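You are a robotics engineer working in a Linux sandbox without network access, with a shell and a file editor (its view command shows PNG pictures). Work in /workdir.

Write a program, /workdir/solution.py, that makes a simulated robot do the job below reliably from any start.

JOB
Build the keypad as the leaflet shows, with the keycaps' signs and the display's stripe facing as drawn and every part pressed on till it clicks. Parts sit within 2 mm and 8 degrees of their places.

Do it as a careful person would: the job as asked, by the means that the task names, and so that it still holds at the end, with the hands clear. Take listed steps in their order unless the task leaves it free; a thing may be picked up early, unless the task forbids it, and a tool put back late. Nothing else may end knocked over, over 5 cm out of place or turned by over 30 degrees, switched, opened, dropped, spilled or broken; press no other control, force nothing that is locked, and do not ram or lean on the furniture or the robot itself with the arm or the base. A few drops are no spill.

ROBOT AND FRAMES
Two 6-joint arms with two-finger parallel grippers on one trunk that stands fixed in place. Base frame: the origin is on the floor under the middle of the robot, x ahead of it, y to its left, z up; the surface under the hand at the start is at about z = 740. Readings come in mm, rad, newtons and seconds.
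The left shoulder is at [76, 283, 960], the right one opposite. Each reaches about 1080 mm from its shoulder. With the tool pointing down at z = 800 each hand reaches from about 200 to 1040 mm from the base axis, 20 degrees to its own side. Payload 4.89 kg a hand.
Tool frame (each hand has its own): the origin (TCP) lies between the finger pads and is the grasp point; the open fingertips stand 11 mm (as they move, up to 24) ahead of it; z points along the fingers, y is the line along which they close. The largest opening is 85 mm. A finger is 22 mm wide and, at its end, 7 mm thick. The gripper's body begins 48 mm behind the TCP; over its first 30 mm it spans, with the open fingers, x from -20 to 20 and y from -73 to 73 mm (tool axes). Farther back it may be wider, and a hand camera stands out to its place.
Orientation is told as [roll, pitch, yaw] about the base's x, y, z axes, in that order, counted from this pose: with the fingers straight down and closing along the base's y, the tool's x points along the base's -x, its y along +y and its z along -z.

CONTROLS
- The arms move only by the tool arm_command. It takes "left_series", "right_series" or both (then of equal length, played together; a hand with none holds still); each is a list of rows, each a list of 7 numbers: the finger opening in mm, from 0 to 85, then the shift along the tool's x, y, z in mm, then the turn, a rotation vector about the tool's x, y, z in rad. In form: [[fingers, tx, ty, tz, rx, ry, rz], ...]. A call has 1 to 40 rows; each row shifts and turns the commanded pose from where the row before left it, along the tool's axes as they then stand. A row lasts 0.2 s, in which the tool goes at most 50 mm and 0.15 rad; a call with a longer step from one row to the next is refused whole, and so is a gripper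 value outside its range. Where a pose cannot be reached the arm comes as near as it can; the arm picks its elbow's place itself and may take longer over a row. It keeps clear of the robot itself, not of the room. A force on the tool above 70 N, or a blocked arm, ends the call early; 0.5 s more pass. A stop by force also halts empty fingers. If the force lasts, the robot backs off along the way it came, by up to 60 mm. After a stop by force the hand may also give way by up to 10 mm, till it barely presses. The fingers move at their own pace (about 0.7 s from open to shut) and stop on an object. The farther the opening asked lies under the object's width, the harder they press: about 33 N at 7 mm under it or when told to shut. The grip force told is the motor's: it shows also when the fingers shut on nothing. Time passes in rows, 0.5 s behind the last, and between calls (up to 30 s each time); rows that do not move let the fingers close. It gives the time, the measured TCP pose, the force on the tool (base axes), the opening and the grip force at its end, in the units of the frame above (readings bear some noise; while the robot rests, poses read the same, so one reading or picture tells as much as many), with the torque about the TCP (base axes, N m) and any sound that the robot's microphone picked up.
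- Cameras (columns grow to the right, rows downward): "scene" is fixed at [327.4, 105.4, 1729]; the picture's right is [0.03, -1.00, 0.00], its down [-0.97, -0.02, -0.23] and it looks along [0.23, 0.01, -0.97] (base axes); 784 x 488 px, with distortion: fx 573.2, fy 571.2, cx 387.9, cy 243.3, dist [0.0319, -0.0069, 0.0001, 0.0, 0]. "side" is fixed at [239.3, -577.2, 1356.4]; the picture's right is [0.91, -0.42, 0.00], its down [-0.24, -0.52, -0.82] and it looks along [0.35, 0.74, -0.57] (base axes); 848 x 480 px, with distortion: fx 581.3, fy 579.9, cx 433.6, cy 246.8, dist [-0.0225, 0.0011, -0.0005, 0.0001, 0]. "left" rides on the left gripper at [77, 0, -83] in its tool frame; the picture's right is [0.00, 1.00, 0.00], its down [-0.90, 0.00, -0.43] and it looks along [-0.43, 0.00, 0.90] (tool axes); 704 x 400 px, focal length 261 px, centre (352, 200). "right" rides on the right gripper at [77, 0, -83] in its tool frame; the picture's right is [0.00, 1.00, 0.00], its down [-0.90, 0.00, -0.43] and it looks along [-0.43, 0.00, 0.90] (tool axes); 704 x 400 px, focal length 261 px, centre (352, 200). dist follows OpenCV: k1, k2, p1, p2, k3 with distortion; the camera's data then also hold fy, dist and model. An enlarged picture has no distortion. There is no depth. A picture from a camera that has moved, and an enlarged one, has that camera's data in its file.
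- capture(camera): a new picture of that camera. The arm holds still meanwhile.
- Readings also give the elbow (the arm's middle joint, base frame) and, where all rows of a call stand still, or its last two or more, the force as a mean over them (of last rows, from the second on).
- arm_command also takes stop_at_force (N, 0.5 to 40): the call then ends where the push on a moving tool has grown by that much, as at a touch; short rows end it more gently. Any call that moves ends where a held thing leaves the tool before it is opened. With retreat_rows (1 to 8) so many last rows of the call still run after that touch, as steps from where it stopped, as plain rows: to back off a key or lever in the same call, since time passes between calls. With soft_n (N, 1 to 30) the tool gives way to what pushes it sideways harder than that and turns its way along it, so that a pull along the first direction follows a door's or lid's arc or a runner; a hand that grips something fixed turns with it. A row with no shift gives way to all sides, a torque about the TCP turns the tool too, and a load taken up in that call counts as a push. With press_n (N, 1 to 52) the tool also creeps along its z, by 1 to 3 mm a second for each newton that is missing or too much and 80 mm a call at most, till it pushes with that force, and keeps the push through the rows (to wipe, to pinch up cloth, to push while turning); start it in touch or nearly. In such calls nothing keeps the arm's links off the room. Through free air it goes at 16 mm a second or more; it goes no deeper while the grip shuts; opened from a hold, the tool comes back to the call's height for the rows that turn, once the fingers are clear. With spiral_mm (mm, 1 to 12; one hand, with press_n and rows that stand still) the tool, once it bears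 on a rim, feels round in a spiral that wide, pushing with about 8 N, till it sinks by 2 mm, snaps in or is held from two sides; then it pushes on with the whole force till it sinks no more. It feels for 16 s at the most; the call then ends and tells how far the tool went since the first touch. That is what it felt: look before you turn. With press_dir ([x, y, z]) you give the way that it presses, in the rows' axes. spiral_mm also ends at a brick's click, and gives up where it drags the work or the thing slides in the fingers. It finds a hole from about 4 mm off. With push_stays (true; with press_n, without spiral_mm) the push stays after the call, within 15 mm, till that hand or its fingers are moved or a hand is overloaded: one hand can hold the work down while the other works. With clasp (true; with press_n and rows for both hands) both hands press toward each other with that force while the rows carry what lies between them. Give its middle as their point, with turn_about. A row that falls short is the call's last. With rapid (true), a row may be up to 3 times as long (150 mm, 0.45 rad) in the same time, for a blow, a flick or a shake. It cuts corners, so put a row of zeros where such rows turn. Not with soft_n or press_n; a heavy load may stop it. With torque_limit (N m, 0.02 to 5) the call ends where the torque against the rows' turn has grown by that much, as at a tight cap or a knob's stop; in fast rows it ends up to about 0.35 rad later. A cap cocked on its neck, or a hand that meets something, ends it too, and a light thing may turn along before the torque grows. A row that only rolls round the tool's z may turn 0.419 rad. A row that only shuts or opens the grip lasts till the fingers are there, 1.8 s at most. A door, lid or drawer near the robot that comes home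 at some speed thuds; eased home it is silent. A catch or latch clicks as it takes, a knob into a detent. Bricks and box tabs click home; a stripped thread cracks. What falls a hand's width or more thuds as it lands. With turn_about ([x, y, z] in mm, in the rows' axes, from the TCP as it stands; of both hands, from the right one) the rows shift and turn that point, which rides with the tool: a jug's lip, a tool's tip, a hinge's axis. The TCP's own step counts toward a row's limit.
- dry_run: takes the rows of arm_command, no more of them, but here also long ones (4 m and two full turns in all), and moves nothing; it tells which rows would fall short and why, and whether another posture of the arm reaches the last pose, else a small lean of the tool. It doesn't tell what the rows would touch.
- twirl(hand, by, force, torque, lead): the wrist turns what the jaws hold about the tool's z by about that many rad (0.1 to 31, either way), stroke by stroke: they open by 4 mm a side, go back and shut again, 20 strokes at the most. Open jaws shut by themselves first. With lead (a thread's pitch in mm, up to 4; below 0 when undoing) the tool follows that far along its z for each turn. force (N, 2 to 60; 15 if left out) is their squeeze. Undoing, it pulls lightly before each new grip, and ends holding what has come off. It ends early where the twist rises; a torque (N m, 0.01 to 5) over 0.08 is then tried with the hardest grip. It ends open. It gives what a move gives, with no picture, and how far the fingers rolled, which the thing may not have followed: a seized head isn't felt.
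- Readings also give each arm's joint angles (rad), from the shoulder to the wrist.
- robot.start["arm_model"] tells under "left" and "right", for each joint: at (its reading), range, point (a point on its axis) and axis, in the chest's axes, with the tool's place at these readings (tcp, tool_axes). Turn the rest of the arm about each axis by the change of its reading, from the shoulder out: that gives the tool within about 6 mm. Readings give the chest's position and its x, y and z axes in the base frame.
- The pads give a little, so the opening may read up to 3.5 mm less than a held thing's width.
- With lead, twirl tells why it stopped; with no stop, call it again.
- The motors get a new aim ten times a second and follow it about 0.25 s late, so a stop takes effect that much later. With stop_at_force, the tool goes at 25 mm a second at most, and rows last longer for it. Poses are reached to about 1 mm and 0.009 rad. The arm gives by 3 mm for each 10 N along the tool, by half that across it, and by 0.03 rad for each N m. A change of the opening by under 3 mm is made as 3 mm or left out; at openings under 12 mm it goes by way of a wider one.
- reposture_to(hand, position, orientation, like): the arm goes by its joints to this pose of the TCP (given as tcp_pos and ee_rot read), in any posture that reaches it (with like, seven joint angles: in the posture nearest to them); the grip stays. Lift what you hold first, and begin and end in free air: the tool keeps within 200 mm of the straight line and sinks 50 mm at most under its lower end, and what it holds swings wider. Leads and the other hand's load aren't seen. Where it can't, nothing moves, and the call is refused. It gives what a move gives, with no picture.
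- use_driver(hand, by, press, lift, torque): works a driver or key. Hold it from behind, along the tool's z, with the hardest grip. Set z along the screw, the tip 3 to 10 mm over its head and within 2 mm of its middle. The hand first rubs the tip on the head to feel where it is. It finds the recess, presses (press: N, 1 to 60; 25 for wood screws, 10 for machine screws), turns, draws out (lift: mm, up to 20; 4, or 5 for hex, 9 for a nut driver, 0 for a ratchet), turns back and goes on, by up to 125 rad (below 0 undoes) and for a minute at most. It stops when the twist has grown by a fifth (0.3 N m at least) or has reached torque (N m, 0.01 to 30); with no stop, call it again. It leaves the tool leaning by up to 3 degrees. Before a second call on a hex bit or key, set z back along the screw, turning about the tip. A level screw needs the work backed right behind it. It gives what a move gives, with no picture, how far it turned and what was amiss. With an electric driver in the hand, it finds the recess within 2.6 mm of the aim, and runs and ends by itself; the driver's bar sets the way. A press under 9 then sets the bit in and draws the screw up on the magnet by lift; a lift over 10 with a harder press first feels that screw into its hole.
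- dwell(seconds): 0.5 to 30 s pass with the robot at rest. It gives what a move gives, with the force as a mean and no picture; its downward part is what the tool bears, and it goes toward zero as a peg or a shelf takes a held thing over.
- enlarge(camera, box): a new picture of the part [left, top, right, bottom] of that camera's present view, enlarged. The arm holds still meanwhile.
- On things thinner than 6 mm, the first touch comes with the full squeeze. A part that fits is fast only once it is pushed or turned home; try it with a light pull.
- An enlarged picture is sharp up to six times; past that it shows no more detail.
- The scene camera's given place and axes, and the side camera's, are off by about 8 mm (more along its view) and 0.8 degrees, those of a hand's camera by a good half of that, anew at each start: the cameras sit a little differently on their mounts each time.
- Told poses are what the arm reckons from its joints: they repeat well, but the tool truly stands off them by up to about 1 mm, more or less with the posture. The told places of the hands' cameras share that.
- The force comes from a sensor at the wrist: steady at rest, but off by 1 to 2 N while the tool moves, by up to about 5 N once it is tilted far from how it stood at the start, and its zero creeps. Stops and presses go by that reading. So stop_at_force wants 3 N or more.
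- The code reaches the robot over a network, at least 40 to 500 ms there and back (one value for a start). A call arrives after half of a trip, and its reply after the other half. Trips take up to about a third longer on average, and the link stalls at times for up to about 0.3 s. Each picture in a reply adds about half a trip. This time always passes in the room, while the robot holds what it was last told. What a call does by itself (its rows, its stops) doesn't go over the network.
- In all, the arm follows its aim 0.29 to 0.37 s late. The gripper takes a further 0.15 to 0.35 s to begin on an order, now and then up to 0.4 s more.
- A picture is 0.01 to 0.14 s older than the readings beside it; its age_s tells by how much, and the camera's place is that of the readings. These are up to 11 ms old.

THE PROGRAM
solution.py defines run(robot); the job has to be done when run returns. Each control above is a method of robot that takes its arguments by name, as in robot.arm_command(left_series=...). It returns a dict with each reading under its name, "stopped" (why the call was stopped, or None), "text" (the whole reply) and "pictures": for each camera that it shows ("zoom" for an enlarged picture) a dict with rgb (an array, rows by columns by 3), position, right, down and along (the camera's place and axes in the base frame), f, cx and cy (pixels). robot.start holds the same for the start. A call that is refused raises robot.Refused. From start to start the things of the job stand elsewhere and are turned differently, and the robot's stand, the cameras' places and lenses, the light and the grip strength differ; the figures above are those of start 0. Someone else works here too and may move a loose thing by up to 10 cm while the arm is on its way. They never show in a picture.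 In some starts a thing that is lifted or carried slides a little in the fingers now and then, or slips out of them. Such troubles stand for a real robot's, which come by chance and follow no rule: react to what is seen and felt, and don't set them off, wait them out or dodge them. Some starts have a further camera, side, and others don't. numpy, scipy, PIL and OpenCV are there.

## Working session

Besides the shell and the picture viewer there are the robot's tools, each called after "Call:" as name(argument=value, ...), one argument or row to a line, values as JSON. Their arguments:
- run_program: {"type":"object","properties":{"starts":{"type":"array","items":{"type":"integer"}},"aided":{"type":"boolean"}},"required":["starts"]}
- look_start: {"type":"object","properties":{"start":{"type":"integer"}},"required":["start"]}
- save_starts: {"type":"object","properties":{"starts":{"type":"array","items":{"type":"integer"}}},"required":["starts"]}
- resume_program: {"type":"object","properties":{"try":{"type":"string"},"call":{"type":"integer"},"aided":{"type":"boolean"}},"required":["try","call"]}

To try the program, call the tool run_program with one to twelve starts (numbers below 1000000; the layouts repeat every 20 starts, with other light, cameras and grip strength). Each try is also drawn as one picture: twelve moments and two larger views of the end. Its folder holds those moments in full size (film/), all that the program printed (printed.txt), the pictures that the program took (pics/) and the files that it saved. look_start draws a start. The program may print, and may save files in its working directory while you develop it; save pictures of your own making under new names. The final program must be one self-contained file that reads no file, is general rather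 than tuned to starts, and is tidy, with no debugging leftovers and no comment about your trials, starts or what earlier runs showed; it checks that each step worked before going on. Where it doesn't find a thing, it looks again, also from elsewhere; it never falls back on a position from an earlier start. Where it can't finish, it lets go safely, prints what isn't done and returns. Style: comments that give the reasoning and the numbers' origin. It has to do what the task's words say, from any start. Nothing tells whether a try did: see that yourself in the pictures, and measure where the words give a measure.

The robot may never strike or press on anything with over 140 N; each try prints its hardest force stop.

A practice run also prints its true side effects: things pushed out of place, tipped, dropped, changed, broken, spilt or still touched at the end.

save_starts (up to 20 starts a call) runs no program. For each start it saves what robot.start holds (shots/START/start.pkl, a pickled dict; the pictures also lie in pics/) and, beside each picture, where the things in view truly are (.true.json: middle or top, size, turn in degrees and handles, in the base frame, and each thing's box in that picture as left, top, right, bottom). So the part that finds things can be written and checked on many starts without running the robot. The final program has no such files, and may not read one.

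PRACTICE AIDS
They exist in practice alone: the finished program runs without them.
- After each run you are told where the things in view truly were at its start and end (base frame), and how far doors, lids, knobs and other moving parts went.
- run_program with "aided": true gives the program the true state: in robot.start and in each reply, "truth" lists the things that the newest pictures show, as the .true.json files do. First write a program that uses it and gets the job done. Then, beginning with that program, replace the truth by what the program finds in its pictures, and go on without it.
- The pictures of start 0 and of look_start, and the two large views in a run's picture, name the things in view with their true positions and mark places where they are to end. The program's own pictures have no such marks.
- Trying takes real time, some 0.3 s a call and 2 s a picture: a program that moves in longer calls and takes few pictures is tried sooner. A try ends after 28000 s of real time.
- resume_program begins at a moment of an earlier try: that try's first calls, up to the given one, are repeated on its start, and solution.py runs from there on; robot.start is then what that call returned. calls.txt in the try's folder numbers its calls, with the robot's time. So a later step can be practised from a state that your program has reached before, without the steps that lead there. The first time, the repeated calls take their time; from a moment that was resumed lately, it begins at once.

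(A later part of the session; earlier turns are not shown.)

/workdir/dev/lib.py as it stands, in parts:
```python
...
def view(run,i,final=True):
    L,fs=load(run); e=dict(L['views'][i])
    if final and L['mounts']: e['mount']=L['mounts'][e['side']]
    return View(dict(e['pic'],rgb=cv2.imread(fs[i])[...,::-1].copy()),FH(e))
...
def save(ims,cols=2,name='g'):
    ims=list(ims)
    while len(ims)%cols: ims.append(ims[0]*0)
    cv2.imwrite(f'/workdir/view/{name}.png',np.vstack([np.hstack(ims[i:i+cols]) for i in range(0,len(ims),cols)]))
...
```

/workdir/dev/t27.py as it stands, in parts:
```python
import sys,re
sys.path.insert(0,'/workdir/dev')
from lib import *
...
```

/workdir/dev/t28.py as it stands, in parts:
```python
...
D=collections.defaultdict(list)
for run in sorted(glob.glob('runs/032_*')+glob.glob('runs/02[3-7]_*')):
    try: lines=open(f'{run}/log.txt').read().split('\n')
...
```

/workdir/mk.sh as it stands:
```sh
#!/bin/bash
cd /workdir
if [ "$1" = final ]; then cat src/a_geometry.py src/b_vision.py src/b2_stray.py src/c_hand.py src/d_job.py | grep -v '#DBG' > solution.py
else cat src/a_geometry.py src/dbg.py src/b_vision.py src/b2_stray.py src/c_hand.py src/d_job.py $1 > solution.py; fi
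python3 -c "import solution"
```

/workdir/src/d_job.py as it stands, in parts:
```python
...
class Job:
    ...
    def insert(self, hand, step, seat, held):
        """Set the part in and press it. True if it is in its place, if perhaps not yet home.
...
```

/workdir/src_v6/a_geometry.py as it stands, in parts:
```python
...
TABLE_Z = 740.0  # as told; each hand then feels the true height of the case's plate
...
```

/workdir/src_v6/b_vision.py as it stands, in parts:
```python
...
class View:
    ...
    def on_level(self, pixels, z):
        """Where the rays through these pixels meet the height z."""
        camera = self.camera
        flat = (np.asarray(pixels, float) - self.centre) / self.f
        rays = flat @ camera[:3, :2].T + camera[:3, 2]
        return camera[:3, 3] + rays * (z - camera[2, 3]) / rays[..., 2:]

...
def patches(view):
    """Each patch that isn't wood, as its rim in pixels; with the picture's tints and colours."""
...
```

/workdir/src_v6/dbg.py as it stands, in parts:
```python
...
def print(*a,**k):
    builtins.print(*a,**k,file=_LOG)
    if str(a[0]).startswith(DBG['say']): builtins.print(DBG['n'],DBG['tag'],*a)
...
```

View /workdir/view/g.png

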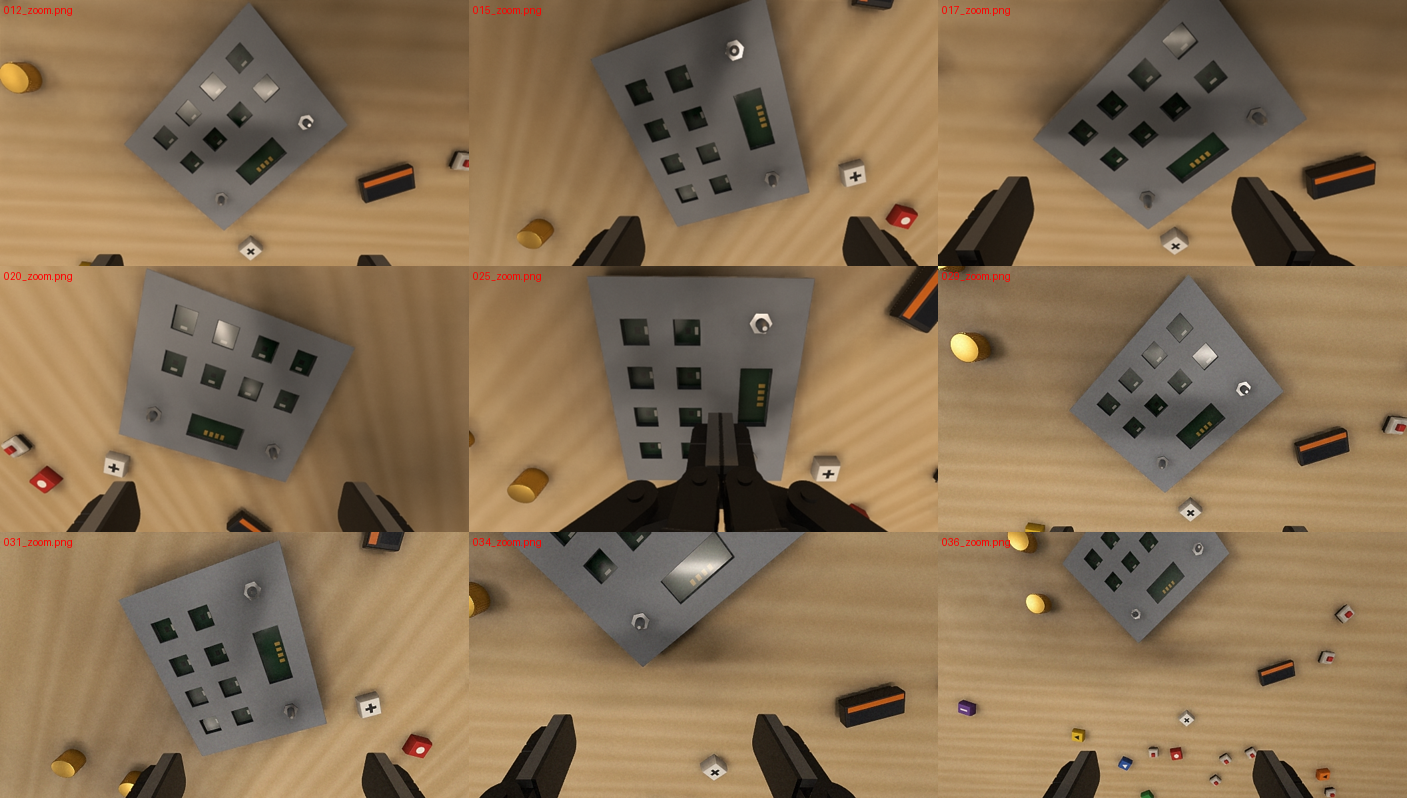

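Call:
run_program(
  starts=[210,211,212,213,214,215,216,217,218,219],
)

```text
start 210: the program ran to its end; ended at 613 s after 514 calls; force stops 0; side effects: none; picture: runs/036_start210/film.png
truly, at the start (base frame, mm): keypad case middle [544.0, -89.0, 756.0], turned -92.0 degrees; key switch middle [703.0, -48.0, 748.0], turned -111.0 degrees; key switch middle [441.0, 231.0, 748.0], turned -20.0 degrees; key switch middle [555.0, 67.0, 748.0], turned 164.0 degrees; key switch middle [514.0, -201.0, 748.0], turned -27.0 degrees; key switch middle [454.0, -47.0, 748.0], turned 112.0 degrees; key switch middle [694.0, 124.0, 748.0], turned 48.0 degrees; key switch middle [493.0, 120.0, 748.0], turned 176.0 degrees; key switch middle [446.0, -189.0, 748.0], turned 87.0 degrees; red keycap middle [537.0, -373.0, 745.0], turned 13.0 degrees; yellow keycap middle [451.0, -94.0, 745.0], turned 138.0 degrees; white keycap middle [484.0, -338.0, 745.0], turned -13.0 degrees; purple keycap middle [642.0, -168.0, 745.0], turned 39.0 degrees; blue keycap middle [637.0, -22.0, 745.0], turned 92.0 degrees; orange keycap middle [436.0, -404.0, 745.0], turned 46.0 degrees; green keycap middle [505.0, 21.0, 745.0], turned 19.0 degrees
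truly, at the end (base frame, mm): keypad case middle [544.0, -89.0, 756.0], turned -93.0 degrees; key switch middle [534.0, -129.0, 763.0], turned -2.0 degrees; key switch middle [506.0, -128.0, 763.0], turned -93.0 degrees; key switch middle [510.0, -47.0, 763.0], turned 88.0 degrees; key switch middle [536.0, -75.0, 763.0], turned 87.0 degrees; key switch middle [538.0, -48.0, 763.0], turned 177.0 degrees; key switch middle [507.0, -101.0, 763.0], turned -2.0 degrees; key switch middle [508.0, -74.0, 763.0], turned 87.0 degrees; key switch middle [535.0, -102.0, 763.0], turned 177.0 degrees; red keycap middle [538.0, -48.0, 771.0], turned 88.0 degrees; yellow keycap middle [536.0, -75.0, 771.0], turned -93.0 degrees; white keycap middle [535.0, -102.0, 771.0], turned 87.0 degrees; purple keycap middle [534.0, -129.0, 771.0], turned 87.0 degrees; blue keycap middle [510.0, -47.0, 771.0], turned -92.0 degrees; orange keycap middle [508.0, -74.0, 771.0], turned -93.0 degrees; green keycap middle [507.0, -101.0, 771.0], turned -92.0 degrees
The keypad is built.

start 211: the program ran to its end; ended at 872 s after 607 calls; force stops 0; side effects: none; picture: runs/036_start211/film.png
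truly, at the start (base frame, mm): keypad case middle [550.0, -7.0, 756.0], turned -89.0 degrees; key switch middle [423.0, 183.0, 748.0], turned -60.0 degrees; key switch middle [650.0, 222.0, 748.0], turned 102.0 degrees; key switch middle [516.0, 294.0, 748.0], turned -83.0 degrees; key switch middle [664.0, -155.0, 748.0], turned -91.0 degrees; key switch middle [713.0, 223.0, 748.0], turned 78.0 degrees; key switch middle [688.0, 14.0, 748.0], turned 104.0 degrees; key switch middle [601.0, 131.0, 748.0], turned 26.0 degrees; key switch middle [545.0, 118.0, 748.0], turned 39.0 degrees; red keycap middle [708.0, -59.0, 745.0], turned -42.0 degrees; yellow keycap middle [403.0, -58.0, 745.0], turned -40.0 degrees; white keycap middle [560.0, -123.0, 745.0], turned 166.0 degrees; purple keycap middle [424.0, -18.0, 745.0], turned -52.0 degrees; blue keycap middle [521.0, -389.0, 745.0], turned 158.0 degrees; orange keycap middle [676.0, -105.0, 745.0], turned 7.0 degrees; green keycap middle [502.0, -201.0, 745.0], turned 26.0 degrees
truly, at the end (base frame, mm): keypad case middle [550.0, -6.0, 756.0], turned -89.0 degrees; key switch middle [513.0, 34.0, 763.0], turned -90.0 degrees; key switch middle [514.0, 7.0, 763.0], turned 0.0 degrees; key switch middle [514.0, -47.0, 763.0], turned -179.0 degrees; key switch middle [541.0, 7.0, 763.0], turned 1.0 degrees; key switch middle [514.0, -20.0, 763.0], turned 1.0 degrees; key switch middle [541.0, 34.0, 763.0], turned 180.0 degrees; key switch middle [542.0, -47.0, 763.0], turned -89.0 degrees; key switch middle [542.0, -20.0, 763.0], turned 0.0 degrees; red keycap middle [541.0, 34.0, 771.0], turned 1.0 degrees; yellow keycap middle [541.0, 7.0, 771.0], turned -90.0 degrees; white keycap middle [542.0, -20.0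, 771.0], turned -90.0 degrees; purple keycap middle [542.0, -47.0, 771.0], turned 91.0 degrees; blue keycap middle [513.0, 34.0, 771.0], turned -89.0 degrees; orange keycap middle [514.0, 7.0, 771.0], turned -89.0 degrees; green keycap middle [514.0, -20.0, 771.0], turned -89.0 degrees
A part has slipped out of the right hand; it will be looked for.
A part has slipped out of the left hand; it will be looked for.
The keypad is built.

start 212: the program ran to its end; ended at 932 s after 628 calls; force stops 0; side effects: none; picture: runs/036_start212/film.png
truly, at the start (base frame, mm): keypad case middle [656.0, -10.0, 756.0], turned -80.0 degrees; key switch middle [689.0, -128.0, 748.0], turned -42.0 degrees; key switch middle [675.0, 241.0, 748.0], turned 49.0 degrees; key switch middle [487.0, -1.0, 748.0], turned 161.0 degrees; key switch middle [776.0, 302.0, 748.0], turned 18.0 degrees; key switch middle [544.0, -15.0, 748.0], turned 132.0 degrees; key switch middle [630.0, 242.0, 748.0], turned -36.0 degrees; key switch middle [527.0, 262.0, 748.0], turned 159.0 degrees; key switch middle [484.0, 86.0, 748.0], turned -168.0 degrees; red keycap middle [771.0, -128.0, 745.0], turned -176.0 degrees; yellow keycap middle [500.0, -73.0, 745.0], turned 121.0 degrees; white keycap middle [772.0, 135.0, 745.0], turned 158.0 degrees; purple keycap middle [604.0, -151.0, 745.0], turned 99.0 degrees; blue keycap middle [842.0, -284.0, 745.0], turned -10.0 degrees; orange keycap middle [686.0, -402.0, 745.0], turned -151.0 degrees; green keycap middle [703.0, -321.0, 745.0], turned -158.0 degrees
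truly, at the end (base frame, mm): keypad case middle [677.0, 53.0, 756.0], turned -79.0 degrees; key switch middle [667.0, 65.0, 763.0], turned 10.0 degrees; key switch middle [677.0, 12.0, 763.0], turned 11.0 degrees; key switch middle [672.0, 38.0, 763.0], turned -169.0 degrees; key switch middle [649.0, 7.0, 763.0], turned -79.0 degrees; key switch middle [661.0, 91.0, 763.0], turned -170.0 degrees; key switch middle [634.0, 86.0, 763.0], turned -80.0 degrees; key switch middle [644.0, 33.0, 763.0], turned 101.0 degrees; key switch middle [639.0, 60.0, 763.0], turned 101.0 degrees; red keycap middle [661.0, 91.0, 771.0], turned -79.0 degrees; yellow keycap middle [667.0, 65.0, 771.0], turned -80.0 degrees; white keycap middle [672.0, 38.0, 771.0], turned 101.0 degrees; purple keycap middle [677.0, 12.0, 771.0], turned 100.0 degrees; blue keycap middle [634.0, 86.0, 771.0], turned -80.0 degrees; orange keycap middle [639.0, 60.0, 771.0], turned -79.0 degrees; green keycap middle [644.0, 33.0, 771.0], turned -79.0 degrees
A part has slipped out of the right hand; it will be looked for.
A part has slipped out of the right hand; it will be looked for.
A part has slipped out of the right hand; it will be looked for.
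A part has slipped out of the right hand; it will be looked for.
The keypad is built.

start 213: the program ran to its end; ended at 718 s after 510 calls; force stops 0; side effects: none; picture: runs/036_start213/film.png
truly, at the start (base frame, mm): keypad case middle [595.0, 90.0, 756.0], turned -85.0 degrees; key switch middle [356.0, 73.0, 748.0], turned 75.0 degrees; key switch middle [413.0, 100.0, 748.0], turned 2.0 degrees; key switch middle [533.0, 347.0, 748.0], turned -178.0 degrees; key switch middle [688.0, -78.0, 748.0], turned 141.0 degrees; key switch middle [575.0, 416.0, 748.0], turned -130.0 degrees; key switch middle [450.0, 165.0, 748.0], turned 19.0 degrees; key switch middle [643.0, -66.0, 748.0], turned 159.0 degrees; key switch middle [655.0, 244.0, 748.0], turned 70.0 degrees; red keycap middle [540.0, -51.0, 745.0], turned -90.0 degrees; yellow keycap middle [684.0, -121.0, 745.0], turned 165.0 degrees; white keycap middle [499.0, 196.0, 745.0], turned -116.0 degrees; purple keycap middle [635.0, -256.0, 745.0], turned 76.0 degrees; blue keycap middle [505.0, 63.0, 745.0], turned 155.0 degrees; orange keycap middle [445.0, -94.0, 745.0], turned 42.0 degrees; green keycap middle [551.0, -215.0, 745.0], turned -27.0 degrees
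truly, at the end (base frame, mm): keypad case middle [595.0, 90.0, 756.0], turned -85.0 degrees; key switch middle [558.0, 100.0, 763.0], turned 5.0 degrees; key switch middle [556.0, 127.0, 763.0], turned -85.0 degrees; key switch middle [561.0, 73.0, 763.0], turned 95.0 degrees; key switch middle [586.0, 103.0, 763.0], turned -175.0 degrees; key switch middle [563.0, 46.0, 763.0], turned 96.0 degrees; key switch middle [588.0, 76.0, 763.0], turned -84.0 degrees; key switch middle [584.0, 130.0, 763.0], turned -85.0 degrees; key switch middle [591.0, 49.0, 763.0], turned 6.0 degrees; red keycap middle [584.0, 130.0, 771.0], turned -175.0 degrees; yellow keycap middle [586.0, 103.0, 771.0], turned -85.0 degrees; white keycap middle [588.0, 76.0, 771.0], turned -175.0 degrees; purple keycap middle [591.0, 49.0, 771.0], turned 95.0 degrees; blue keycap middle [556.0, 127.0, 771.0], turned -85.0 degrees; orange keycap middle [558.0, 100.0, 771.0], turned -85.0 degrees; green keycap middle [561.0, 73.0, 771.0], turned -85.0 degrees
The keypad is built.

start 214: the program ran to its end; ended at 1006 s after 632 calls; force stops 0; side effects: none; picture: runs/036_start214/film.png
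truly, at the start (base frame, mm): keypad case middle [582.0, 58.0, 756.0], turned 115.0 degrees; key switch middle [730.0, 5.0, 748.0], turned 40.0 degrees; key switch middle [523.0, 249.0, 748.0], turned -15.0 degrees; key switch middle [657.0, 226.0, 748.0], turned 97.0 degrees; key switch middle [472.0, 65.0, 748.0], turned 105.0 degrees; key switch middle [748.0, 53.0, 748.0], turned -81.0 degrees; key switch middle [581.0, -85.0, 748.0], turned 145.0 degrees; key switch middle [516.0, 185.0, 748.0], turned 158.0 degrees; key switch middle [580.0, 296.0, 748.0], turned -144.0 degrees; red keycap middle [557.0, -123.0, 745.0], turned 166.0 degrees; yellow keycap middle [718.0, -190.0, 745.0], turned 113.0 degrees; white keycap middle [731.0, 142.0, 745.0], turned 16.0 degrees; purple keycap middle [586.0, -268.0, 745.0], turned -56.0 degrees; blue keycap middle [539.0, -179.0, 745.0], turned 157.0 degrees; orange keycap middle [626.0, 181.0, 745.0], turned -83.0 degrees; green keycap middle [470.0, 152.0, 745.0], turned -179.0 degrees
truly, at the end (base frame, mm): keypad case middle [582.0, 58.0, 756.0], turned 115.0 degrees; key switch middle [595.0, 49.0, 763.0], turned 115.0 degrees; key switch middle [609.0, 85.0, 763.0], turned -65.0 degrees; key switch middle [620.0, 61.0, 763.0], turned 25.0 degrees; key switch middle [572.0, 98.0, 763.0], turned 25.0 degrees; key switch middle [583.0, 74.0, 763.0], turned 26.0 degrees; key switch middle [606.0, 25.0, 763.0], turned -155.0 degrees; key switch middle [631.0, 36.0, 763.0], turned 115.0 degrees; key switch middle [597.0, 110.0, 763.0], turned 115.0 degrees; red keycap middle [606.0, 25.0, 771.0], turned -65.0 degrees; yellow keycap middle [595.0, 49.0, 771.0], turned 115.0 degrees; white keycap middle [583.0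, 74.0, 771.0], turned -155.0 degrees; purple keycap middle [572.0, 98.0, 771.0], turned 116.0 degrees; blue keycap middle [631.0, 36.0, 771.0], turned 115.0 degrees; orange keycap middle [620.0, 61.0, 771.0], turned 115.0 degrees; green keycap middle [609.0, 85.0, 771.0], turned 115.0 degrees
The keypad is built.

start 215: the program ran to its end; ended at 913 s after 649 calls; force stops 0; side effects: none; picture: runs/036_start215/film.png
truly, at the start (base frame, mm): keypad case middle [670.0, -27.0, 756.0], turned 74.0 degrees; key switch middle [652.0, 205.0, 748.0], turned 79.0 degrees; key switch middle [558.0, 370.0, 748.0], turned -163.0 degrees; key switch middle [532.0, 68.0, 748.0], turned -122.0 degrees; key switch middle [704.0, 255.0, 748.0], turned 91.0 degrees; key switch middle [641.0, 168.0, 748.0], turned 81.0 degrees; key switch middle [578.0, 122.0, 748.0], turned -158.0 degrees; key switch middle [772.0, 292.0, 748.0], turned 59.0 degrees; key switch middle [491.0, 270.0, 748.0], turned -79.0 degrees; red keycap middle [458.0, 38.0, 745.0], turned -42.0 degrees; yellow keycap middle [662.0, -324.0, 745.0], turned -156.0 degrees; white keycap middle [501.0, -92.0, 745.0], turned -32.0 degrees; purple keycap middle [424.0, -59.0, 745.0], turned -175.0 degrees; blue keycap middle [460.0, -16.0, 745.0], turned -92.0 degrees; orange keycap middle [550.0, -226.0, 745.0], turned 61.0 degrees; green keycap middle [485.0, 134.0, 745.0], turned -178.0 degrees
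truly, at the end (base frame, mm): keypad case middle [669.0, -27.0, 756.0], turned 74.0 degrees; key switch middle [681.0, -17.0, 763.0], turned -16.0 degrees; key switch middle [715.0, 2.0, 763.0], turned 74.0 degrees; key switch middle [688.0, 9.0, 763.0], turned -16.0 degrees; key switch middle [693.0, -76.0, 763.0], turned -16.0 degrees; key switch middle [673.0, -42.0, 763.0], turned 73.0 degrees; key switch middle [666.0, -68.0, 763.0], turned 74.0 degrees; key switch middle [700.0, -50.0, 763.0], turned -16.0 degrees; key switch middle [708.0, -24.0, 763.0], turned 164.0 degrees; red keycap middle [666.0, -68.0, 771.0], turned -106.0 degrees; yellow keycap middle [673.0, -42.0, 771.0], turned 74.0 degrees; white keycap middle [681.0, -17.0, 771.0], turned -16.0 degrees; purple keycap middle [688.0, 9.0, 771.0], turned -106.0 degrees; blue keycap middle [693.0, -76.0, 771.0], turned 74.0 degrees; orange keycap middle [700.0, -50.0, 771.0], turned 74.0 degrees; green keycap middle [708.0, -24.0, 771.0], turned 74.0 degrees
A part has slipped out of the left hand; it will be looked for.
A part has slipped out of the left hand; it will be looked for.
A part has slipped out of the left hand; it will be looked for.
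A part has slipped out of the right hand; it will be looked for.
The keypad is built.

start 216: the program ran to its end; ended at 671 s after 483 calls; force stops 0; side effects: none; picture: runs/036_start216/film.png
truly, at the start (base frame, mm): keypad case middle [441.0, 100.0, 756.0], turned 105.0 degrees; key switch middle [548.0, 84.0, 748.0], turned -24.0 degrees; key switch middle [659.0, 165.0, 748.0], turned -20.0 degrees; key switch middle [352.0, -40.0, 748.0], turned 95.0 degrees; key switch middle [431.0, -96.0, 748.0], turned 131.0 degrees; key switch middle [549.0, 31.0, 748.0], turned -167.0 degrees; key switch middle [520.0, 278.0, 748.0], turned -71.0 degrees; key switch middle [419.0, 231.0, 748.0], turned 17.0 degrees; key switch middle [620.0, 146.0, 748.0], turned -5.0 degrees; red keycap middle [484.0, -135.0, 745.0], turned 84.0 degrees; yellow keycap middle [575.0, -115.0, 745.0], turned 146.0 degrees; white keycap middle [681.0, 20.0, 745.0], turned 130.0 degrees; purple keycap middle [603.0, 21.0, 745.0], turned -57.0 degrees; blue keycap middle [475.0, -349.0, 745.0], turned 93.0 degrees; orange keycap middle [694.0, -128.0, 745.0], turned 115.0 degrees; green keycap middle [588.0, -352.0, 745.0], turned 67.0 degrees
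truly, at the end (base frame, mm): keypad case middle [441.0, 100.0, 756.0], turned 105.0 degrees; key switch middle [438.0, 141.0, 763.0], turned -75.0 degrees; key switch middle [465.0, 148.0, 763.0], turned -75.0 degrees; key switch middle [452.0, 89.0, 763.0], turned -165.0 degrees; key switch middle [445.0, 115.0, 763.0], turned -165.0 degrees; key switch middle [459.0, 63.0, 763.0], turned -75.0 degrees; key switch middle [472.0, 122.0, 763.0], turned -165.0 degrees; key switch middle [486.0, 70.0, 763.0], turned -75.0 degrees; key switch middle [479.0, 96.0, 763.0], turned -75.0 degrees; red keycap middle [459.0, 63.0, 771.0], turned -165.0 degrees; yellow keycap middle [452.0, 89.0, 771.0], turned 105.0 degrees; white keycap middle [445.0, 115.0, 771.0], turned -165.0 degrees; purple keycap middle [438.0, 141.0, 771.0], turned 105.0 degrees; blue keycap middle [486.0, 70.0, 771.0], turned 105.0 degrees; orange keycap middle [479.0, 96.0, 771.0], turned 105.0 degrees; green keycap middle [472.0, 122.0, 771.0], turned 105.0 degrees
The keypad is built.

start 217: the program ran to its end; ended at 2968 s after 1576 calls; force stops 0; side effects: none; picture: runs/036_start217/film.png
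truly, at the start (base frame, mm): keypad case middle [457.0, 156.0, 756.0], turned 78.0 degrees; key switch middle [573.0, 278.0, 748.0], turned -141.0 degrees; key switch middle [656.0, 194.0, 748.0], turned 133.0 degrees; key switch middle [707.0, 50.0, 748.0], turned -101.0 degrees; key switch middle [353.0, 6.0, 748.0], turned 54.0 degrees; key switch middle [593.0, 209.0, 748.0], turned -36.0 degrees; key switch middle [533.0, 285.0, 748.0], turned -39.0 degrees; key switch middle [613.0, -15.0, 748.0], turned 175.0 degrees; key switch middle [693.0, 121.0, 748.0], turned 155.0 degrees; red keycap middle [411.0, -230.0, 745.0], turned 107.0 degrees; yellow keycap middle [563.0, -390.0, 745.0], turned -97.0 degrees; white keycap middle [617.0, -165.0, 745.0], turned -120.0 degrees; purple keycap middle [408.0, -128.0, 745.0], turned 59.0 degrees; blue keycap middle [604.0, -74.0, 745.0], turned -41.0 degrees; orange keycap middle [556.0, -237.0, 745.0], turned -44.0 degrees; green keycap middle [495.0, -295.0, 745.0], turned 85.0 degrees
truly, at the end (base frame, mm): keypad case middle [456.0, 155.0, 756.0], turned 78.0 degrees; key switch middle [489.0, 135.0, 763.0], turned 77.0 degrees; key switch middle [494.0, 161.0, 763.0], turned 78.0 degrees; key switch middle [467.0, 167.0, 763.0], turned -12.0 degrees; key switch middle [456.0, 114.0, 763.0], turned 78.0 degrees; key switch middle [473.0, 193.0, 763.0], turned -102.0 degrees; key switch middle [483.0, 108.0, 763.0], turned -103.0 degrees; key switch middle [461.0, 141.0, 763.0], turned 168.0 degrees; key switch middle [500.0, 188.0, 763.0], turned 78.0 degrees; red keycap middle [456.0, 114.0, 771.0], turned 168.0 degrees; yellow keycap middle [461.0, 141.0, 771.0], turned 78.0 degrees; white keycap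 middle [742.0, 22.0, 749.0], turned 89.0 degrees; purple keycap middle [408.0, -128.0, 745.0], turned 59.0 degrees; blue keycap middle [604.0, -74.0, 745.0], turned -41.0 degrees; orange keycap middle [556.0, -237.0, 745.0], turned -44.0 degrees; green keycap middle [495.0, -295.0, 745.0], turned 85.0 degrees
The switch no longer sits as it was gripped; it will be taken anew.
A part has slipped out of the right hand; it will be looked for.
A part has slipped out of the left hand; it will be looked for.
A part has slipped out of the right hand; it will be looked for.
Not done: white keycap, purple keycap, blue keycap, orange keycap, green keycap, black keycap, left knob, right knob. Stopped at the first of these: it couldn't be brought home.

start 218: the program ran to its end; ended at 593 s after 500 calls; force stops 0; side effects: none; picture: runs/036_start218/film.png
truly, at the start (base frame, mm): keypad case middle [612.0, -26.0, 756.0], turned -89.0 degrees; key switch middle [518.0, 167.0, 748.0], turned 17.0 degrees; key switch middle [528.0, 98.0, 748.0], turned -120.0 degrees; key switch middle [623.0, 197.0, 748.0], turned -169.0 degrees; key switch middle [567.0, 174.0, 748.0], turned 18.0 degrees; key switch middle [572.0, 94.0, 748.0], turned -118.0 degrees; key switch middle [448.0, 38.0, 748.0], turned -83.0 degrees; key switch middle [566.0, -191.0, 748.0], turned 125.0 degrees; key switch middle [483.0, -74.0, 748.0], turned -31.0 degrees; red keycap middle [519.0, -135.0, 745.0], turned -60.0 degrees; yellow keycap middle [611.0, -329.0, 745.0], turned -172.0 degrees; white keycap middle [618.0, -285.0, 745.0], turned -160.0 degrees; purple keycap middle [730.0, -66.0, 745.0], turned 80.0 degrees; blue keycap middle [450.0, -32.0, 745.0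], turned 136.0 degrees; orange keycap middle [737.0, -378.0, 745.0], turned -74.0 degrees; green keycap middle [482.0, -332.0, 745.0], turned 96.0 degrees
truly, at the end (base frame, mm): keypad case middle [611.0, -26.0, 756.0], turned -89.0 degrees; key switch middle [576.0, -40.0, 763.0], turned -89.0 degrees; key switch middle [574.0, 14.0, 763.0], turned -179.0 degrees; key switch middle [576.0, -67.0, 763.0], turned 91.0 degrees; key switch middle [575.0, -13.0, 763.0], turned -89.0 degrees; key switch middle [604.0, -67.0, 763.0], turned -178.0 degrees; key switch middle [603.0, -13.0, 763.0], turned 1.0 degrees; key switch middle [604.0, -40.0, 763.0], turned -178.0 degrees; key switch middle [602.0, 14.0, 763.0], turned 0.0 degrees; red keycap middle [602.0, 14.0, 771.0], turned 1.0 degrees; yellow keycap middle [603.0, -13.0, 771.0], turned -88.0 degrees; white keycap middle [604.0, -40.0, 771.0], turned -88.0 degrees; purple keycap middle [604.0, -67.0, 771.0], turned 91.0 degrees; blue keycap middle [574.0, 14.0, 771.0], turned -88.0 degrees; orange keycap middle [575.0, -13.0, 771.0], turned -89.0 degrees; green keycap middle [576.0, -40.0, 771.0], turned -89.0 degrees
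The keypad is built.

start 219: the program ran to its end; ended at 752 s after 559 calls; force stops 0; side effects: none; picture: runs/036_start219/film.png
truly, at the start (base frame, mm): keypad case middle [680.0, -17.0, 756.0], turned -87.0 degrees; key switch middle [766.0, 75.0, 748.0], turned 147.0 degrees; key switch middle [513.0, 75.0, 748.0], turned -5.0 degrees; key switch middle [598.0, 249.0, 748.0], turned 39.0 degrees; key switch middle [658.0, 302.0, 748.0], turned -126.0 degrees; key switch middle [523.0, -21.0, 748.0], turned 163.0 degrees; key switch middle [623.0, 118.0, 748.0], turned -132.0 degrees; key switch middle [447.0, 150.0, 748.0], turned 100.0 degrees; key switch middle [723.0, 218.0, 748.0], turned 128.0 degrees; red keycap middle [578.0, 5.0, 745.0], turned 125.0 degrees; yellow keycap middle [778.0, -115.0, 745.0], turned -65.0 degrees; white keycap middle [576.0, 116.0, 745.0], turned 55.0 degrees; purple keycap middle [494.0, 129.0, 745.0], turned -42.0 degrees; blue keycap middle [701.0, -198.0, 745.0], turned 9.0 degrees; orange keycap middle [626.0, -254.0, 745.0], turned -1.0 degrees; green keycap middle [557.0, 73.0, 745.0], turned 81.0 degrees
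truly, at the end (base frame, mm): keypad case middle [679.0, -17.0, 756.0], turned -87.0 degrees; key switch middle [670.0, -4.0, 763.0], turned 93.0 degrees; key switch middle [673.0, -58.0, 763.0], turned -87.0 degrees; key switch middle [642.0, -6.0, 763.0], turned -87.0 degrees; key switch middle [645.0, -60.0, 763.0], turned -178.0 degrees; key switch middle [669.0, 23.0, 763.0], turned -178.0 degrees; key switch middle [672.0, -31.0, 763.0], turned -177.0 degrees; key switch middle [644.0, -33.0, 763.0], turned 3.0 degrees; key switch middle [641.0, 21.0, 763.0], turned 3.0 degrees; red keycap middle [669.0, 23.0, 771.0], turned 93.0 degrees; yellow keycap middle [670.0, -4.0, 771.0], turned -87.0 degrees; white keycap middle [672.0, -31.0, 771.0], turned 2.0 degrees; purple keycap middle [673.0, -58.0, 771.0], turned -87.0 degrees; blue keycap middle [641.0, 21.0, 771.0], turned -87.0 degrees; orange keycap middle [642.0, -6.0, 771.0], turned -87.0 degrees; green keycap middle [644.0, -33.0, 771.0], turned -87.0 degrees
A part has slipped out of the left hand; it will be looked for.
A part has slipped out of the left hand; it will be looked for.
The keypad is built.
```

View /workdir/runs/036_start217/film.png

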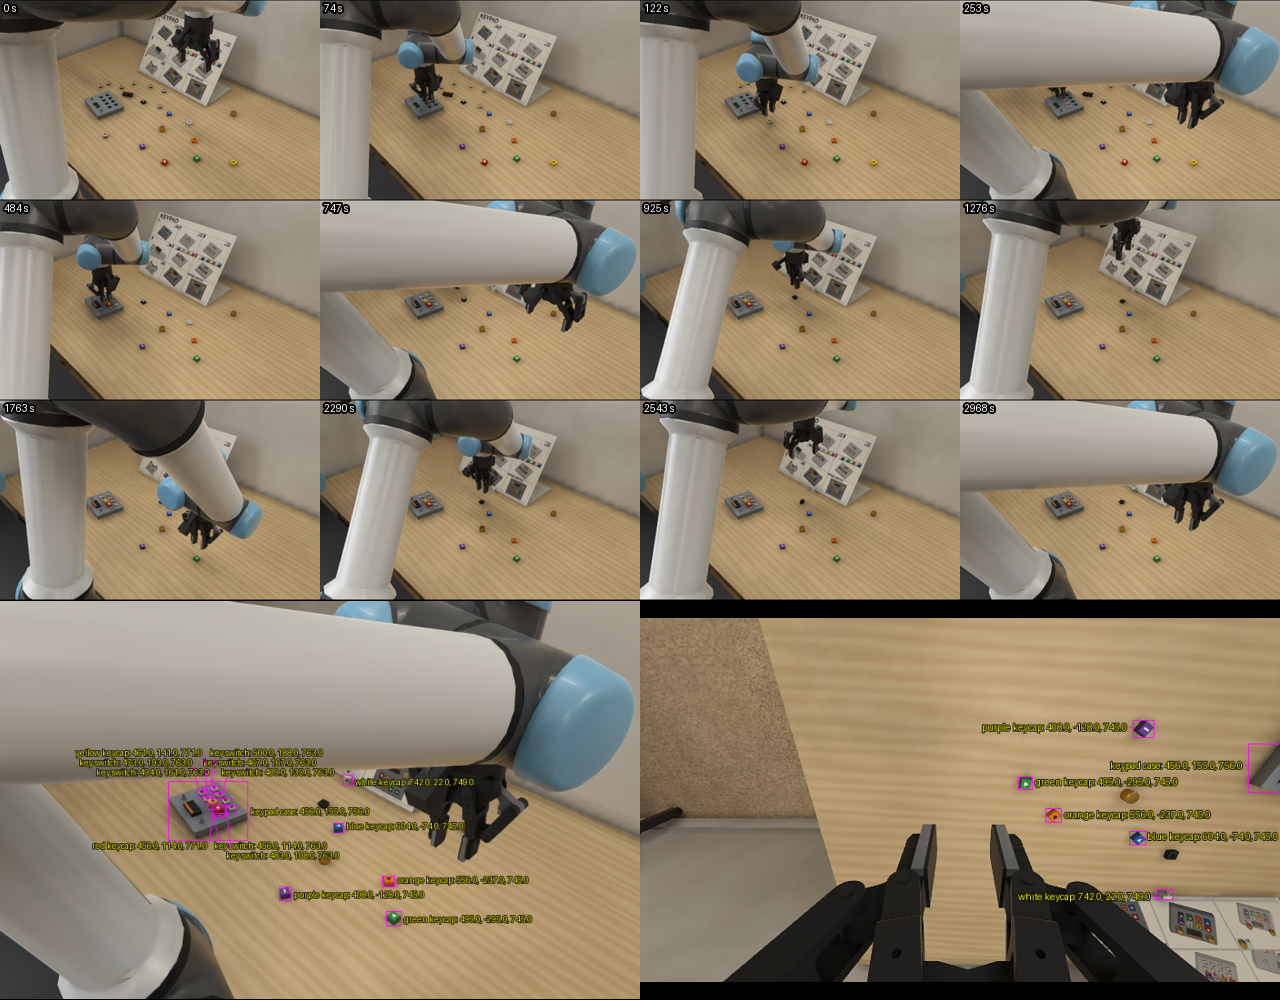

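```bash
cd /workdir && cat dev/seq.py; cat runs/036_start217/printed.txt; ls runs/036_start217/pics | grep -c zoom.png; python3 dev/seq.py 036_start217 330 520 | cut -c1-1800; cat $(ls runs/036_start217/pics/*zoom.json | head -1) | head -c 600
```

```text
import sys,json,glob,os
run=sys.argv[1]; a,b=map(int,sys.argv[2:4])
L=[l.split() for l in open(f'/workdir/runs/{run}/calls.txt')]
pics=sorted(glob.glob(f'/workdir/runs/{run}/pics/*_zoom.json'),key=lambda f:int(f.split('/')[-1].split('_')[0]))
k=0;out='';t0=0
for l in L:
    n,t=int(l[0]),float(l[1])
    if l[3]=='enlarge':
        j=json.load(open(pics[k])); k+=1
        if a<=n<=b: out+=f" |{n}:{os.path.basename(pics[k-1])[:-10]} z{j['position'][2]:.0f} f{j['f']/261:.1f}|"+('\n' if j['f']/261<1.45 else '')
    elif a<=n<=b: out+=f' {t-t0:.1f}'
    t0=t
print(out+' END',n)
The switch no longer sits as it was gripped; it will be taken anew.
A part has slipped out of the right hand; it will be looked for.
A part has slipped out of the left hand; it will be looked for.
A part has slipped out of the right hand; it will be looked for.
Not done: white keycap, purple keycap, blue keycap, orange keycap, green keycap, black keycap, left knob, right knob. Stopped at the first of these: it couldn't be brought home.
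529
 2.2 1.1 |332:376 z878 f5.0| 2.3 1.6 1.1 1.9 2.5 |338:383 z1057 f1.6| 4.8 |340:385 z1056 f1.6| 3.7 |342:387 z908 f1.8| 4.1 |344:389 z909 f1.8| 4.0 |346:391 z908 f1.8| 1.9 |348:393 z908 f1.8| 6.2 |350:395 z1037 f1.3|
 3.9 2.5 |353:399 z1162 f1.6| 2.7 |355:401 z1163 f1.6| 2.3 |357:403 z1163 f1.6| 2.3 |359:405 z1163 f1.6| 4.2 4.4 |362:408 z910 f1.8| 4.1 |364:410 z908 f1.8| 4.1 |366:412 z908 f1.8| 1.5 |368:415 z908 f1.8| 6.2 |370:417 z1036 f1.3|
 3.9 2.1 |373:420 z1163 f1.6| 2.3 |375:422 z1162 f1.6| 2.3 |377:424 z1163 f1.6| 2.3 |379:426 z1162 f1.6| 3.3 3.8 |382:429 z909 f1.8| 4.1 |384:432 z909 f1.8| 4.1 |386:434 z909 f1.8| 6.4 |388:436 z910 f1.8| 10.1 2.4 2.8 1.1 1.2 1.6 1.4 1.6 3.4 3.3 2.0 2.2 1.5 1.2 3.3 |404:453 z1057 f1.6| 4.7 |406:455 z1057 f1.6| 3.6 |408:457 z908 f1.8| 4.0 |410:459 z909 f1.8| 4.1 |412:462 z909 f1.8| 6.2 |414:464 z909 f1.8| 8.7 2.3 2.8 1.7 1.3 1.7 5.5 2.8 1.9 2.4 1.5 1.2 3.1 |428:479 z1057 f1.6| 4.8 |430:481 z1057 f1.6| 3.3 |432:483 z909 f1.8| 4.1 |434:485 z910 f1.8| 4.1 |436:487 z909 f1.8| 6.5 |438:489 z909 f1.8| 8.6 2.4 2.7 1.7 1.4 1.7 5.5 3.1 2.0 2.1 1.6 1.1 3.1 |452:504 z1058 f1.6| 4.7 |454:506 z1058 f1.6| 3.3 |456:508 z909 f1.8| 4.1 |458:511 z909 f1.8| 4.1 |460:513 z909 f1.8| 6.5 |462:515 z909 f1.8| 7.7 2.4 2.7 1.6 1.4 1.6 3.1 3.0 |471:524 z1057 f1.6| 4.7 |473:526 z1057 f1.6| 3.8 |475:529 z909 f1.8| 4.1 |477:531 z910 f1.8| 4.2 |479:533 z910 f1.8| 6.1 |481:535 z910 f1.8| 8.7 |483:537 z915 f2.2| 1.9 |485:539 z1057 f1.6| 3.1 2.6 |488:542 z1163 f1.6| 2.5 |490:544 z1162 f1.6| 2.3 |492:546 z1164 f1.6| 2.3 |494:548 z1162 f1.6| 2.2 3.2 |497:552 z914 f2.2| 2.6 |499:554 z914 f2.2| 2.2 |501:556 z914 f2.2| 1.8 |503:558 z914 f2.2| 2.0 |505:560 z914 f2.2| 1.5 |507:562 z914 f2.2| 2.1 |509:564 z914 f2.2| 3.0 |511:566 z1057 f1.6| 4.7 |513:568 z1056 f1.6| 3.9 |515:570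 z908 f1.8| 4.0 |517:572 z908 f1.8| 4.1 |519:574 z908 f1.8| 1.6 END 1576
{"position": [603.0, 229.2, 1163.2], "right": [0.0001, 1.0, 0.0004], "down": [0.9029, -0.0003, 0.4296], "along": [0.4296, 0.0003, -0.9029], "f": 417.4, "cx": 352.0, "cy": 320.0, "age_s": 0.046}
```

```bash
cd /workdir && cat > dev/mont2.py <<'E'
import sys,glob
from PIL import Image,ImageDraw
run=sys.argv[1]; ids=sys.argv[2].split(',')
o=Image.new('RGB',(400*4,228*((len(ids)+3)//4)))
for k,i in enumerate(ids):
    im=Image.open(f'/workdir/runs/{run}/pics/{int(i):03d}_zoom.png').resize((400,228),Image.LANCZOS); ImageDraw.Draw(im).text((4,4),i,fill=(255,0,0)); o.paste(im,((k%4)*400,(k//4)*228))
o.save('/workdir/view/g.png')
E
python3 dev/mont2.py 036_start217 376,383,385,387,399,401,403,405,408,410,420,422,429,432,434,436
```

```text
(no output)
```

View /workdir/view/g.png

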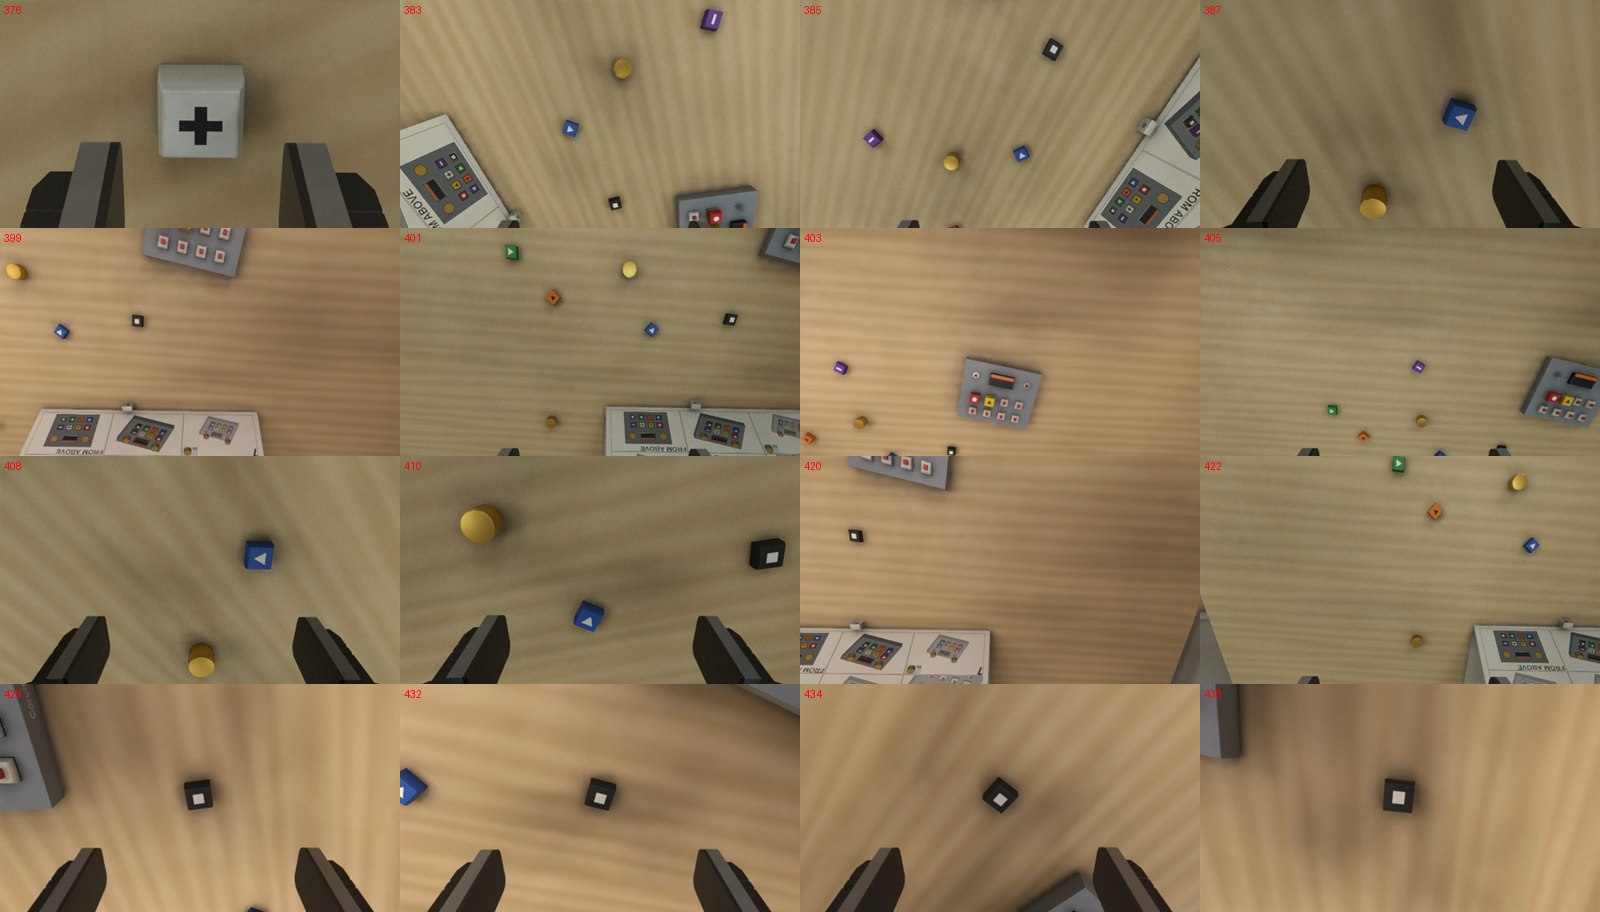

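```bash
cd /workdir && nproc && ./mk.sh && cat > dev/t29.py <<'E'
import sys
sys.path.insert(0,'/workdir/dev')
from lib import *
import glob
ims=[]
for run in [r.split('/')[-1] for r in sorted(glob.glob('runs/032_*')+glob.glob('runs/033_*141')+glob.glob('runs/024_*')+glob.glob('runs/023_*'))]:
    out=[]
    for final in (False,True):
        pts=[]
        for i in range(2):
            v=view(run,i,final)
            for rim in patches(v)[0]:
                flat=v.on_level(rim,TABLE_Z)[:,:2]
                m,s,_=cv2.minAreaRect(flat.astype('f4'))
                if max(s)>90 and min(s)>8 and m[0]>740 and abs(m[1])<450: pts.append(flat)
        if not pts: out.append('none'); continue
        P=np.vstack(pts).astype('f4')
        poly=cv2.approxPolyDP(cv2.convexHull(P),4,True)[:,0]
        a,b=max(zip(poly,np.roll(poly,-1,0)),key=lambda e:e[0][1]-e[1][1])
        out.append(f'{a.round(0)} {b.round(0)} len {norm(a-b):.0f} ang {math.degrees(math.atan2(b[0]-a[0],a[1]-b[1])):.1f} minx {P[:,0].min():.0f}')
    print(run,*out,sep=' | ')
E
python3 dev/t29.py
```

```text
2
023_start3 | [815. 159.] [ 831. -175.] len 334 ang 2.7 minx 815 | [815. 161.] [ 835. -258.] len 419 ang 2.7 minx 815
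023_start4 | [718. 119.] [ 707. -195.] len 314 ang -2.0 minx 707 | [722. 223.] [ 706. -193.] len 416 ang -2.2 minx 706
023_start5 | [828. 189.] [ 796. -154.] len 345 ang -5.4 minx 796 | [832. 176.] [ 801. -223.] len 400 ang -4.4 minx 799
023_start7 | [774. 218.] [ 737. -205.] len 424 ang -4.9 minx 737 | [776. 214.] [ 737. -201.] len 417 ang -5.3 minx 737
024_start10 | [727. 137.] [ 737. -287.] len 425 ang 1.3 minx 727 | [728. 127.] [ 741. -297.] len 424 ang 1.8 minx 728
024_start27 | [779. 213.] [ 740. -208.] len 422 ang -5.3 minx 737 | [777. 213.] [ 735. -201.] len 416 ang -5.8 minx 735
024_start8 | [809. 163.] [ 862. -212.] len 379 ang 8.0 minx 809 | [814. 206.] [ 870. -209.] len 418 ang 7.6 minx 814
024_start9 | [831. 217.] [ 808. -208.] len 425 ang -3.2 minx 807 | [826. 169.] [ 809. -201.] len 371 ang -2.6 minx 808
032_start110 | [730. 120.] [ 738. -301.] len 420 ang 1.2 minx 730 | [729. 130.] [ 738. -295.] len 425 ang 1.1 minx 729
032_start111 | [757. 115.] [ 744. -306.] len 421 ang -1.8 minx 744 | [767. 112.] [ 751. -311.] len 423 ang -2.1 minx 751
032_start112 | [821. 268.] [ 815. -155.] len 424 ang -0.7 minx 815 | [826. 269.] [ 822. -155.] len 423 ang -0.5 minx 821
032_start113 | [723. 238.] [ 768. -149.] len 389 ang 6.6 minx 722 | [726. 241.] [ 779. -177.] len 421 ang 7.2 minx 725
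032_start114 | [811. 348.] [771. -62.] len 412 ang -5.6 minx 771 | [815. 350.] [776. -56.] len 407 ang -5.5 minx 776
032_start115 | [826. 266.] [ 795. -155.] len 423 ang -4.2 minx 795 | [833. 257.] [ 800. -164.] len 422 ang -4.4 minx 800
032_start116 | [727. 119.] [ 745. -306.] len 425 ang 2.4 minx 727 | [724. 108.] [ 743. -308.] len 417 ang 2.6 minx 724
032_start117 | [760. 270.] [ 755. -147.] len 417 ang -0.6 minx 753 | [751. 138.] [ 751. -152.] len 290 ang 0.0 minx 749
032_start118 | [800. 155.] [ 769. -206.] len 363 ang -4.9 minx 768 | [801. 177.] [ 769. -201.] len 379 ang -4.8 minx 767
032_start119 | [816. 155.] [ 852. -176.] len 334 ang 6.3 minx 816 | [819. 156.] [ 854. -179.] len 337 ang 6.0 minx 819
032_start127 | [772. 214.] [ 739. -136.] len 352 ang -5.4 minx 737 | [775. 210.] [ 735. -143.] len 355 ang -6.5 minx 735
032_start128 | [817. 206.] [ 864. -178.] len 387 ang 7.0 minx 817 | [821. 127.] [ 869. -208.] len 338 ang 8.1 minx 815
033_start141 | [762. 423.] [756.  12.] len 412 ang -0.8 minx 756 | [767. 426.] [758.   3.] len 424 ang -1.1 minx 758
```

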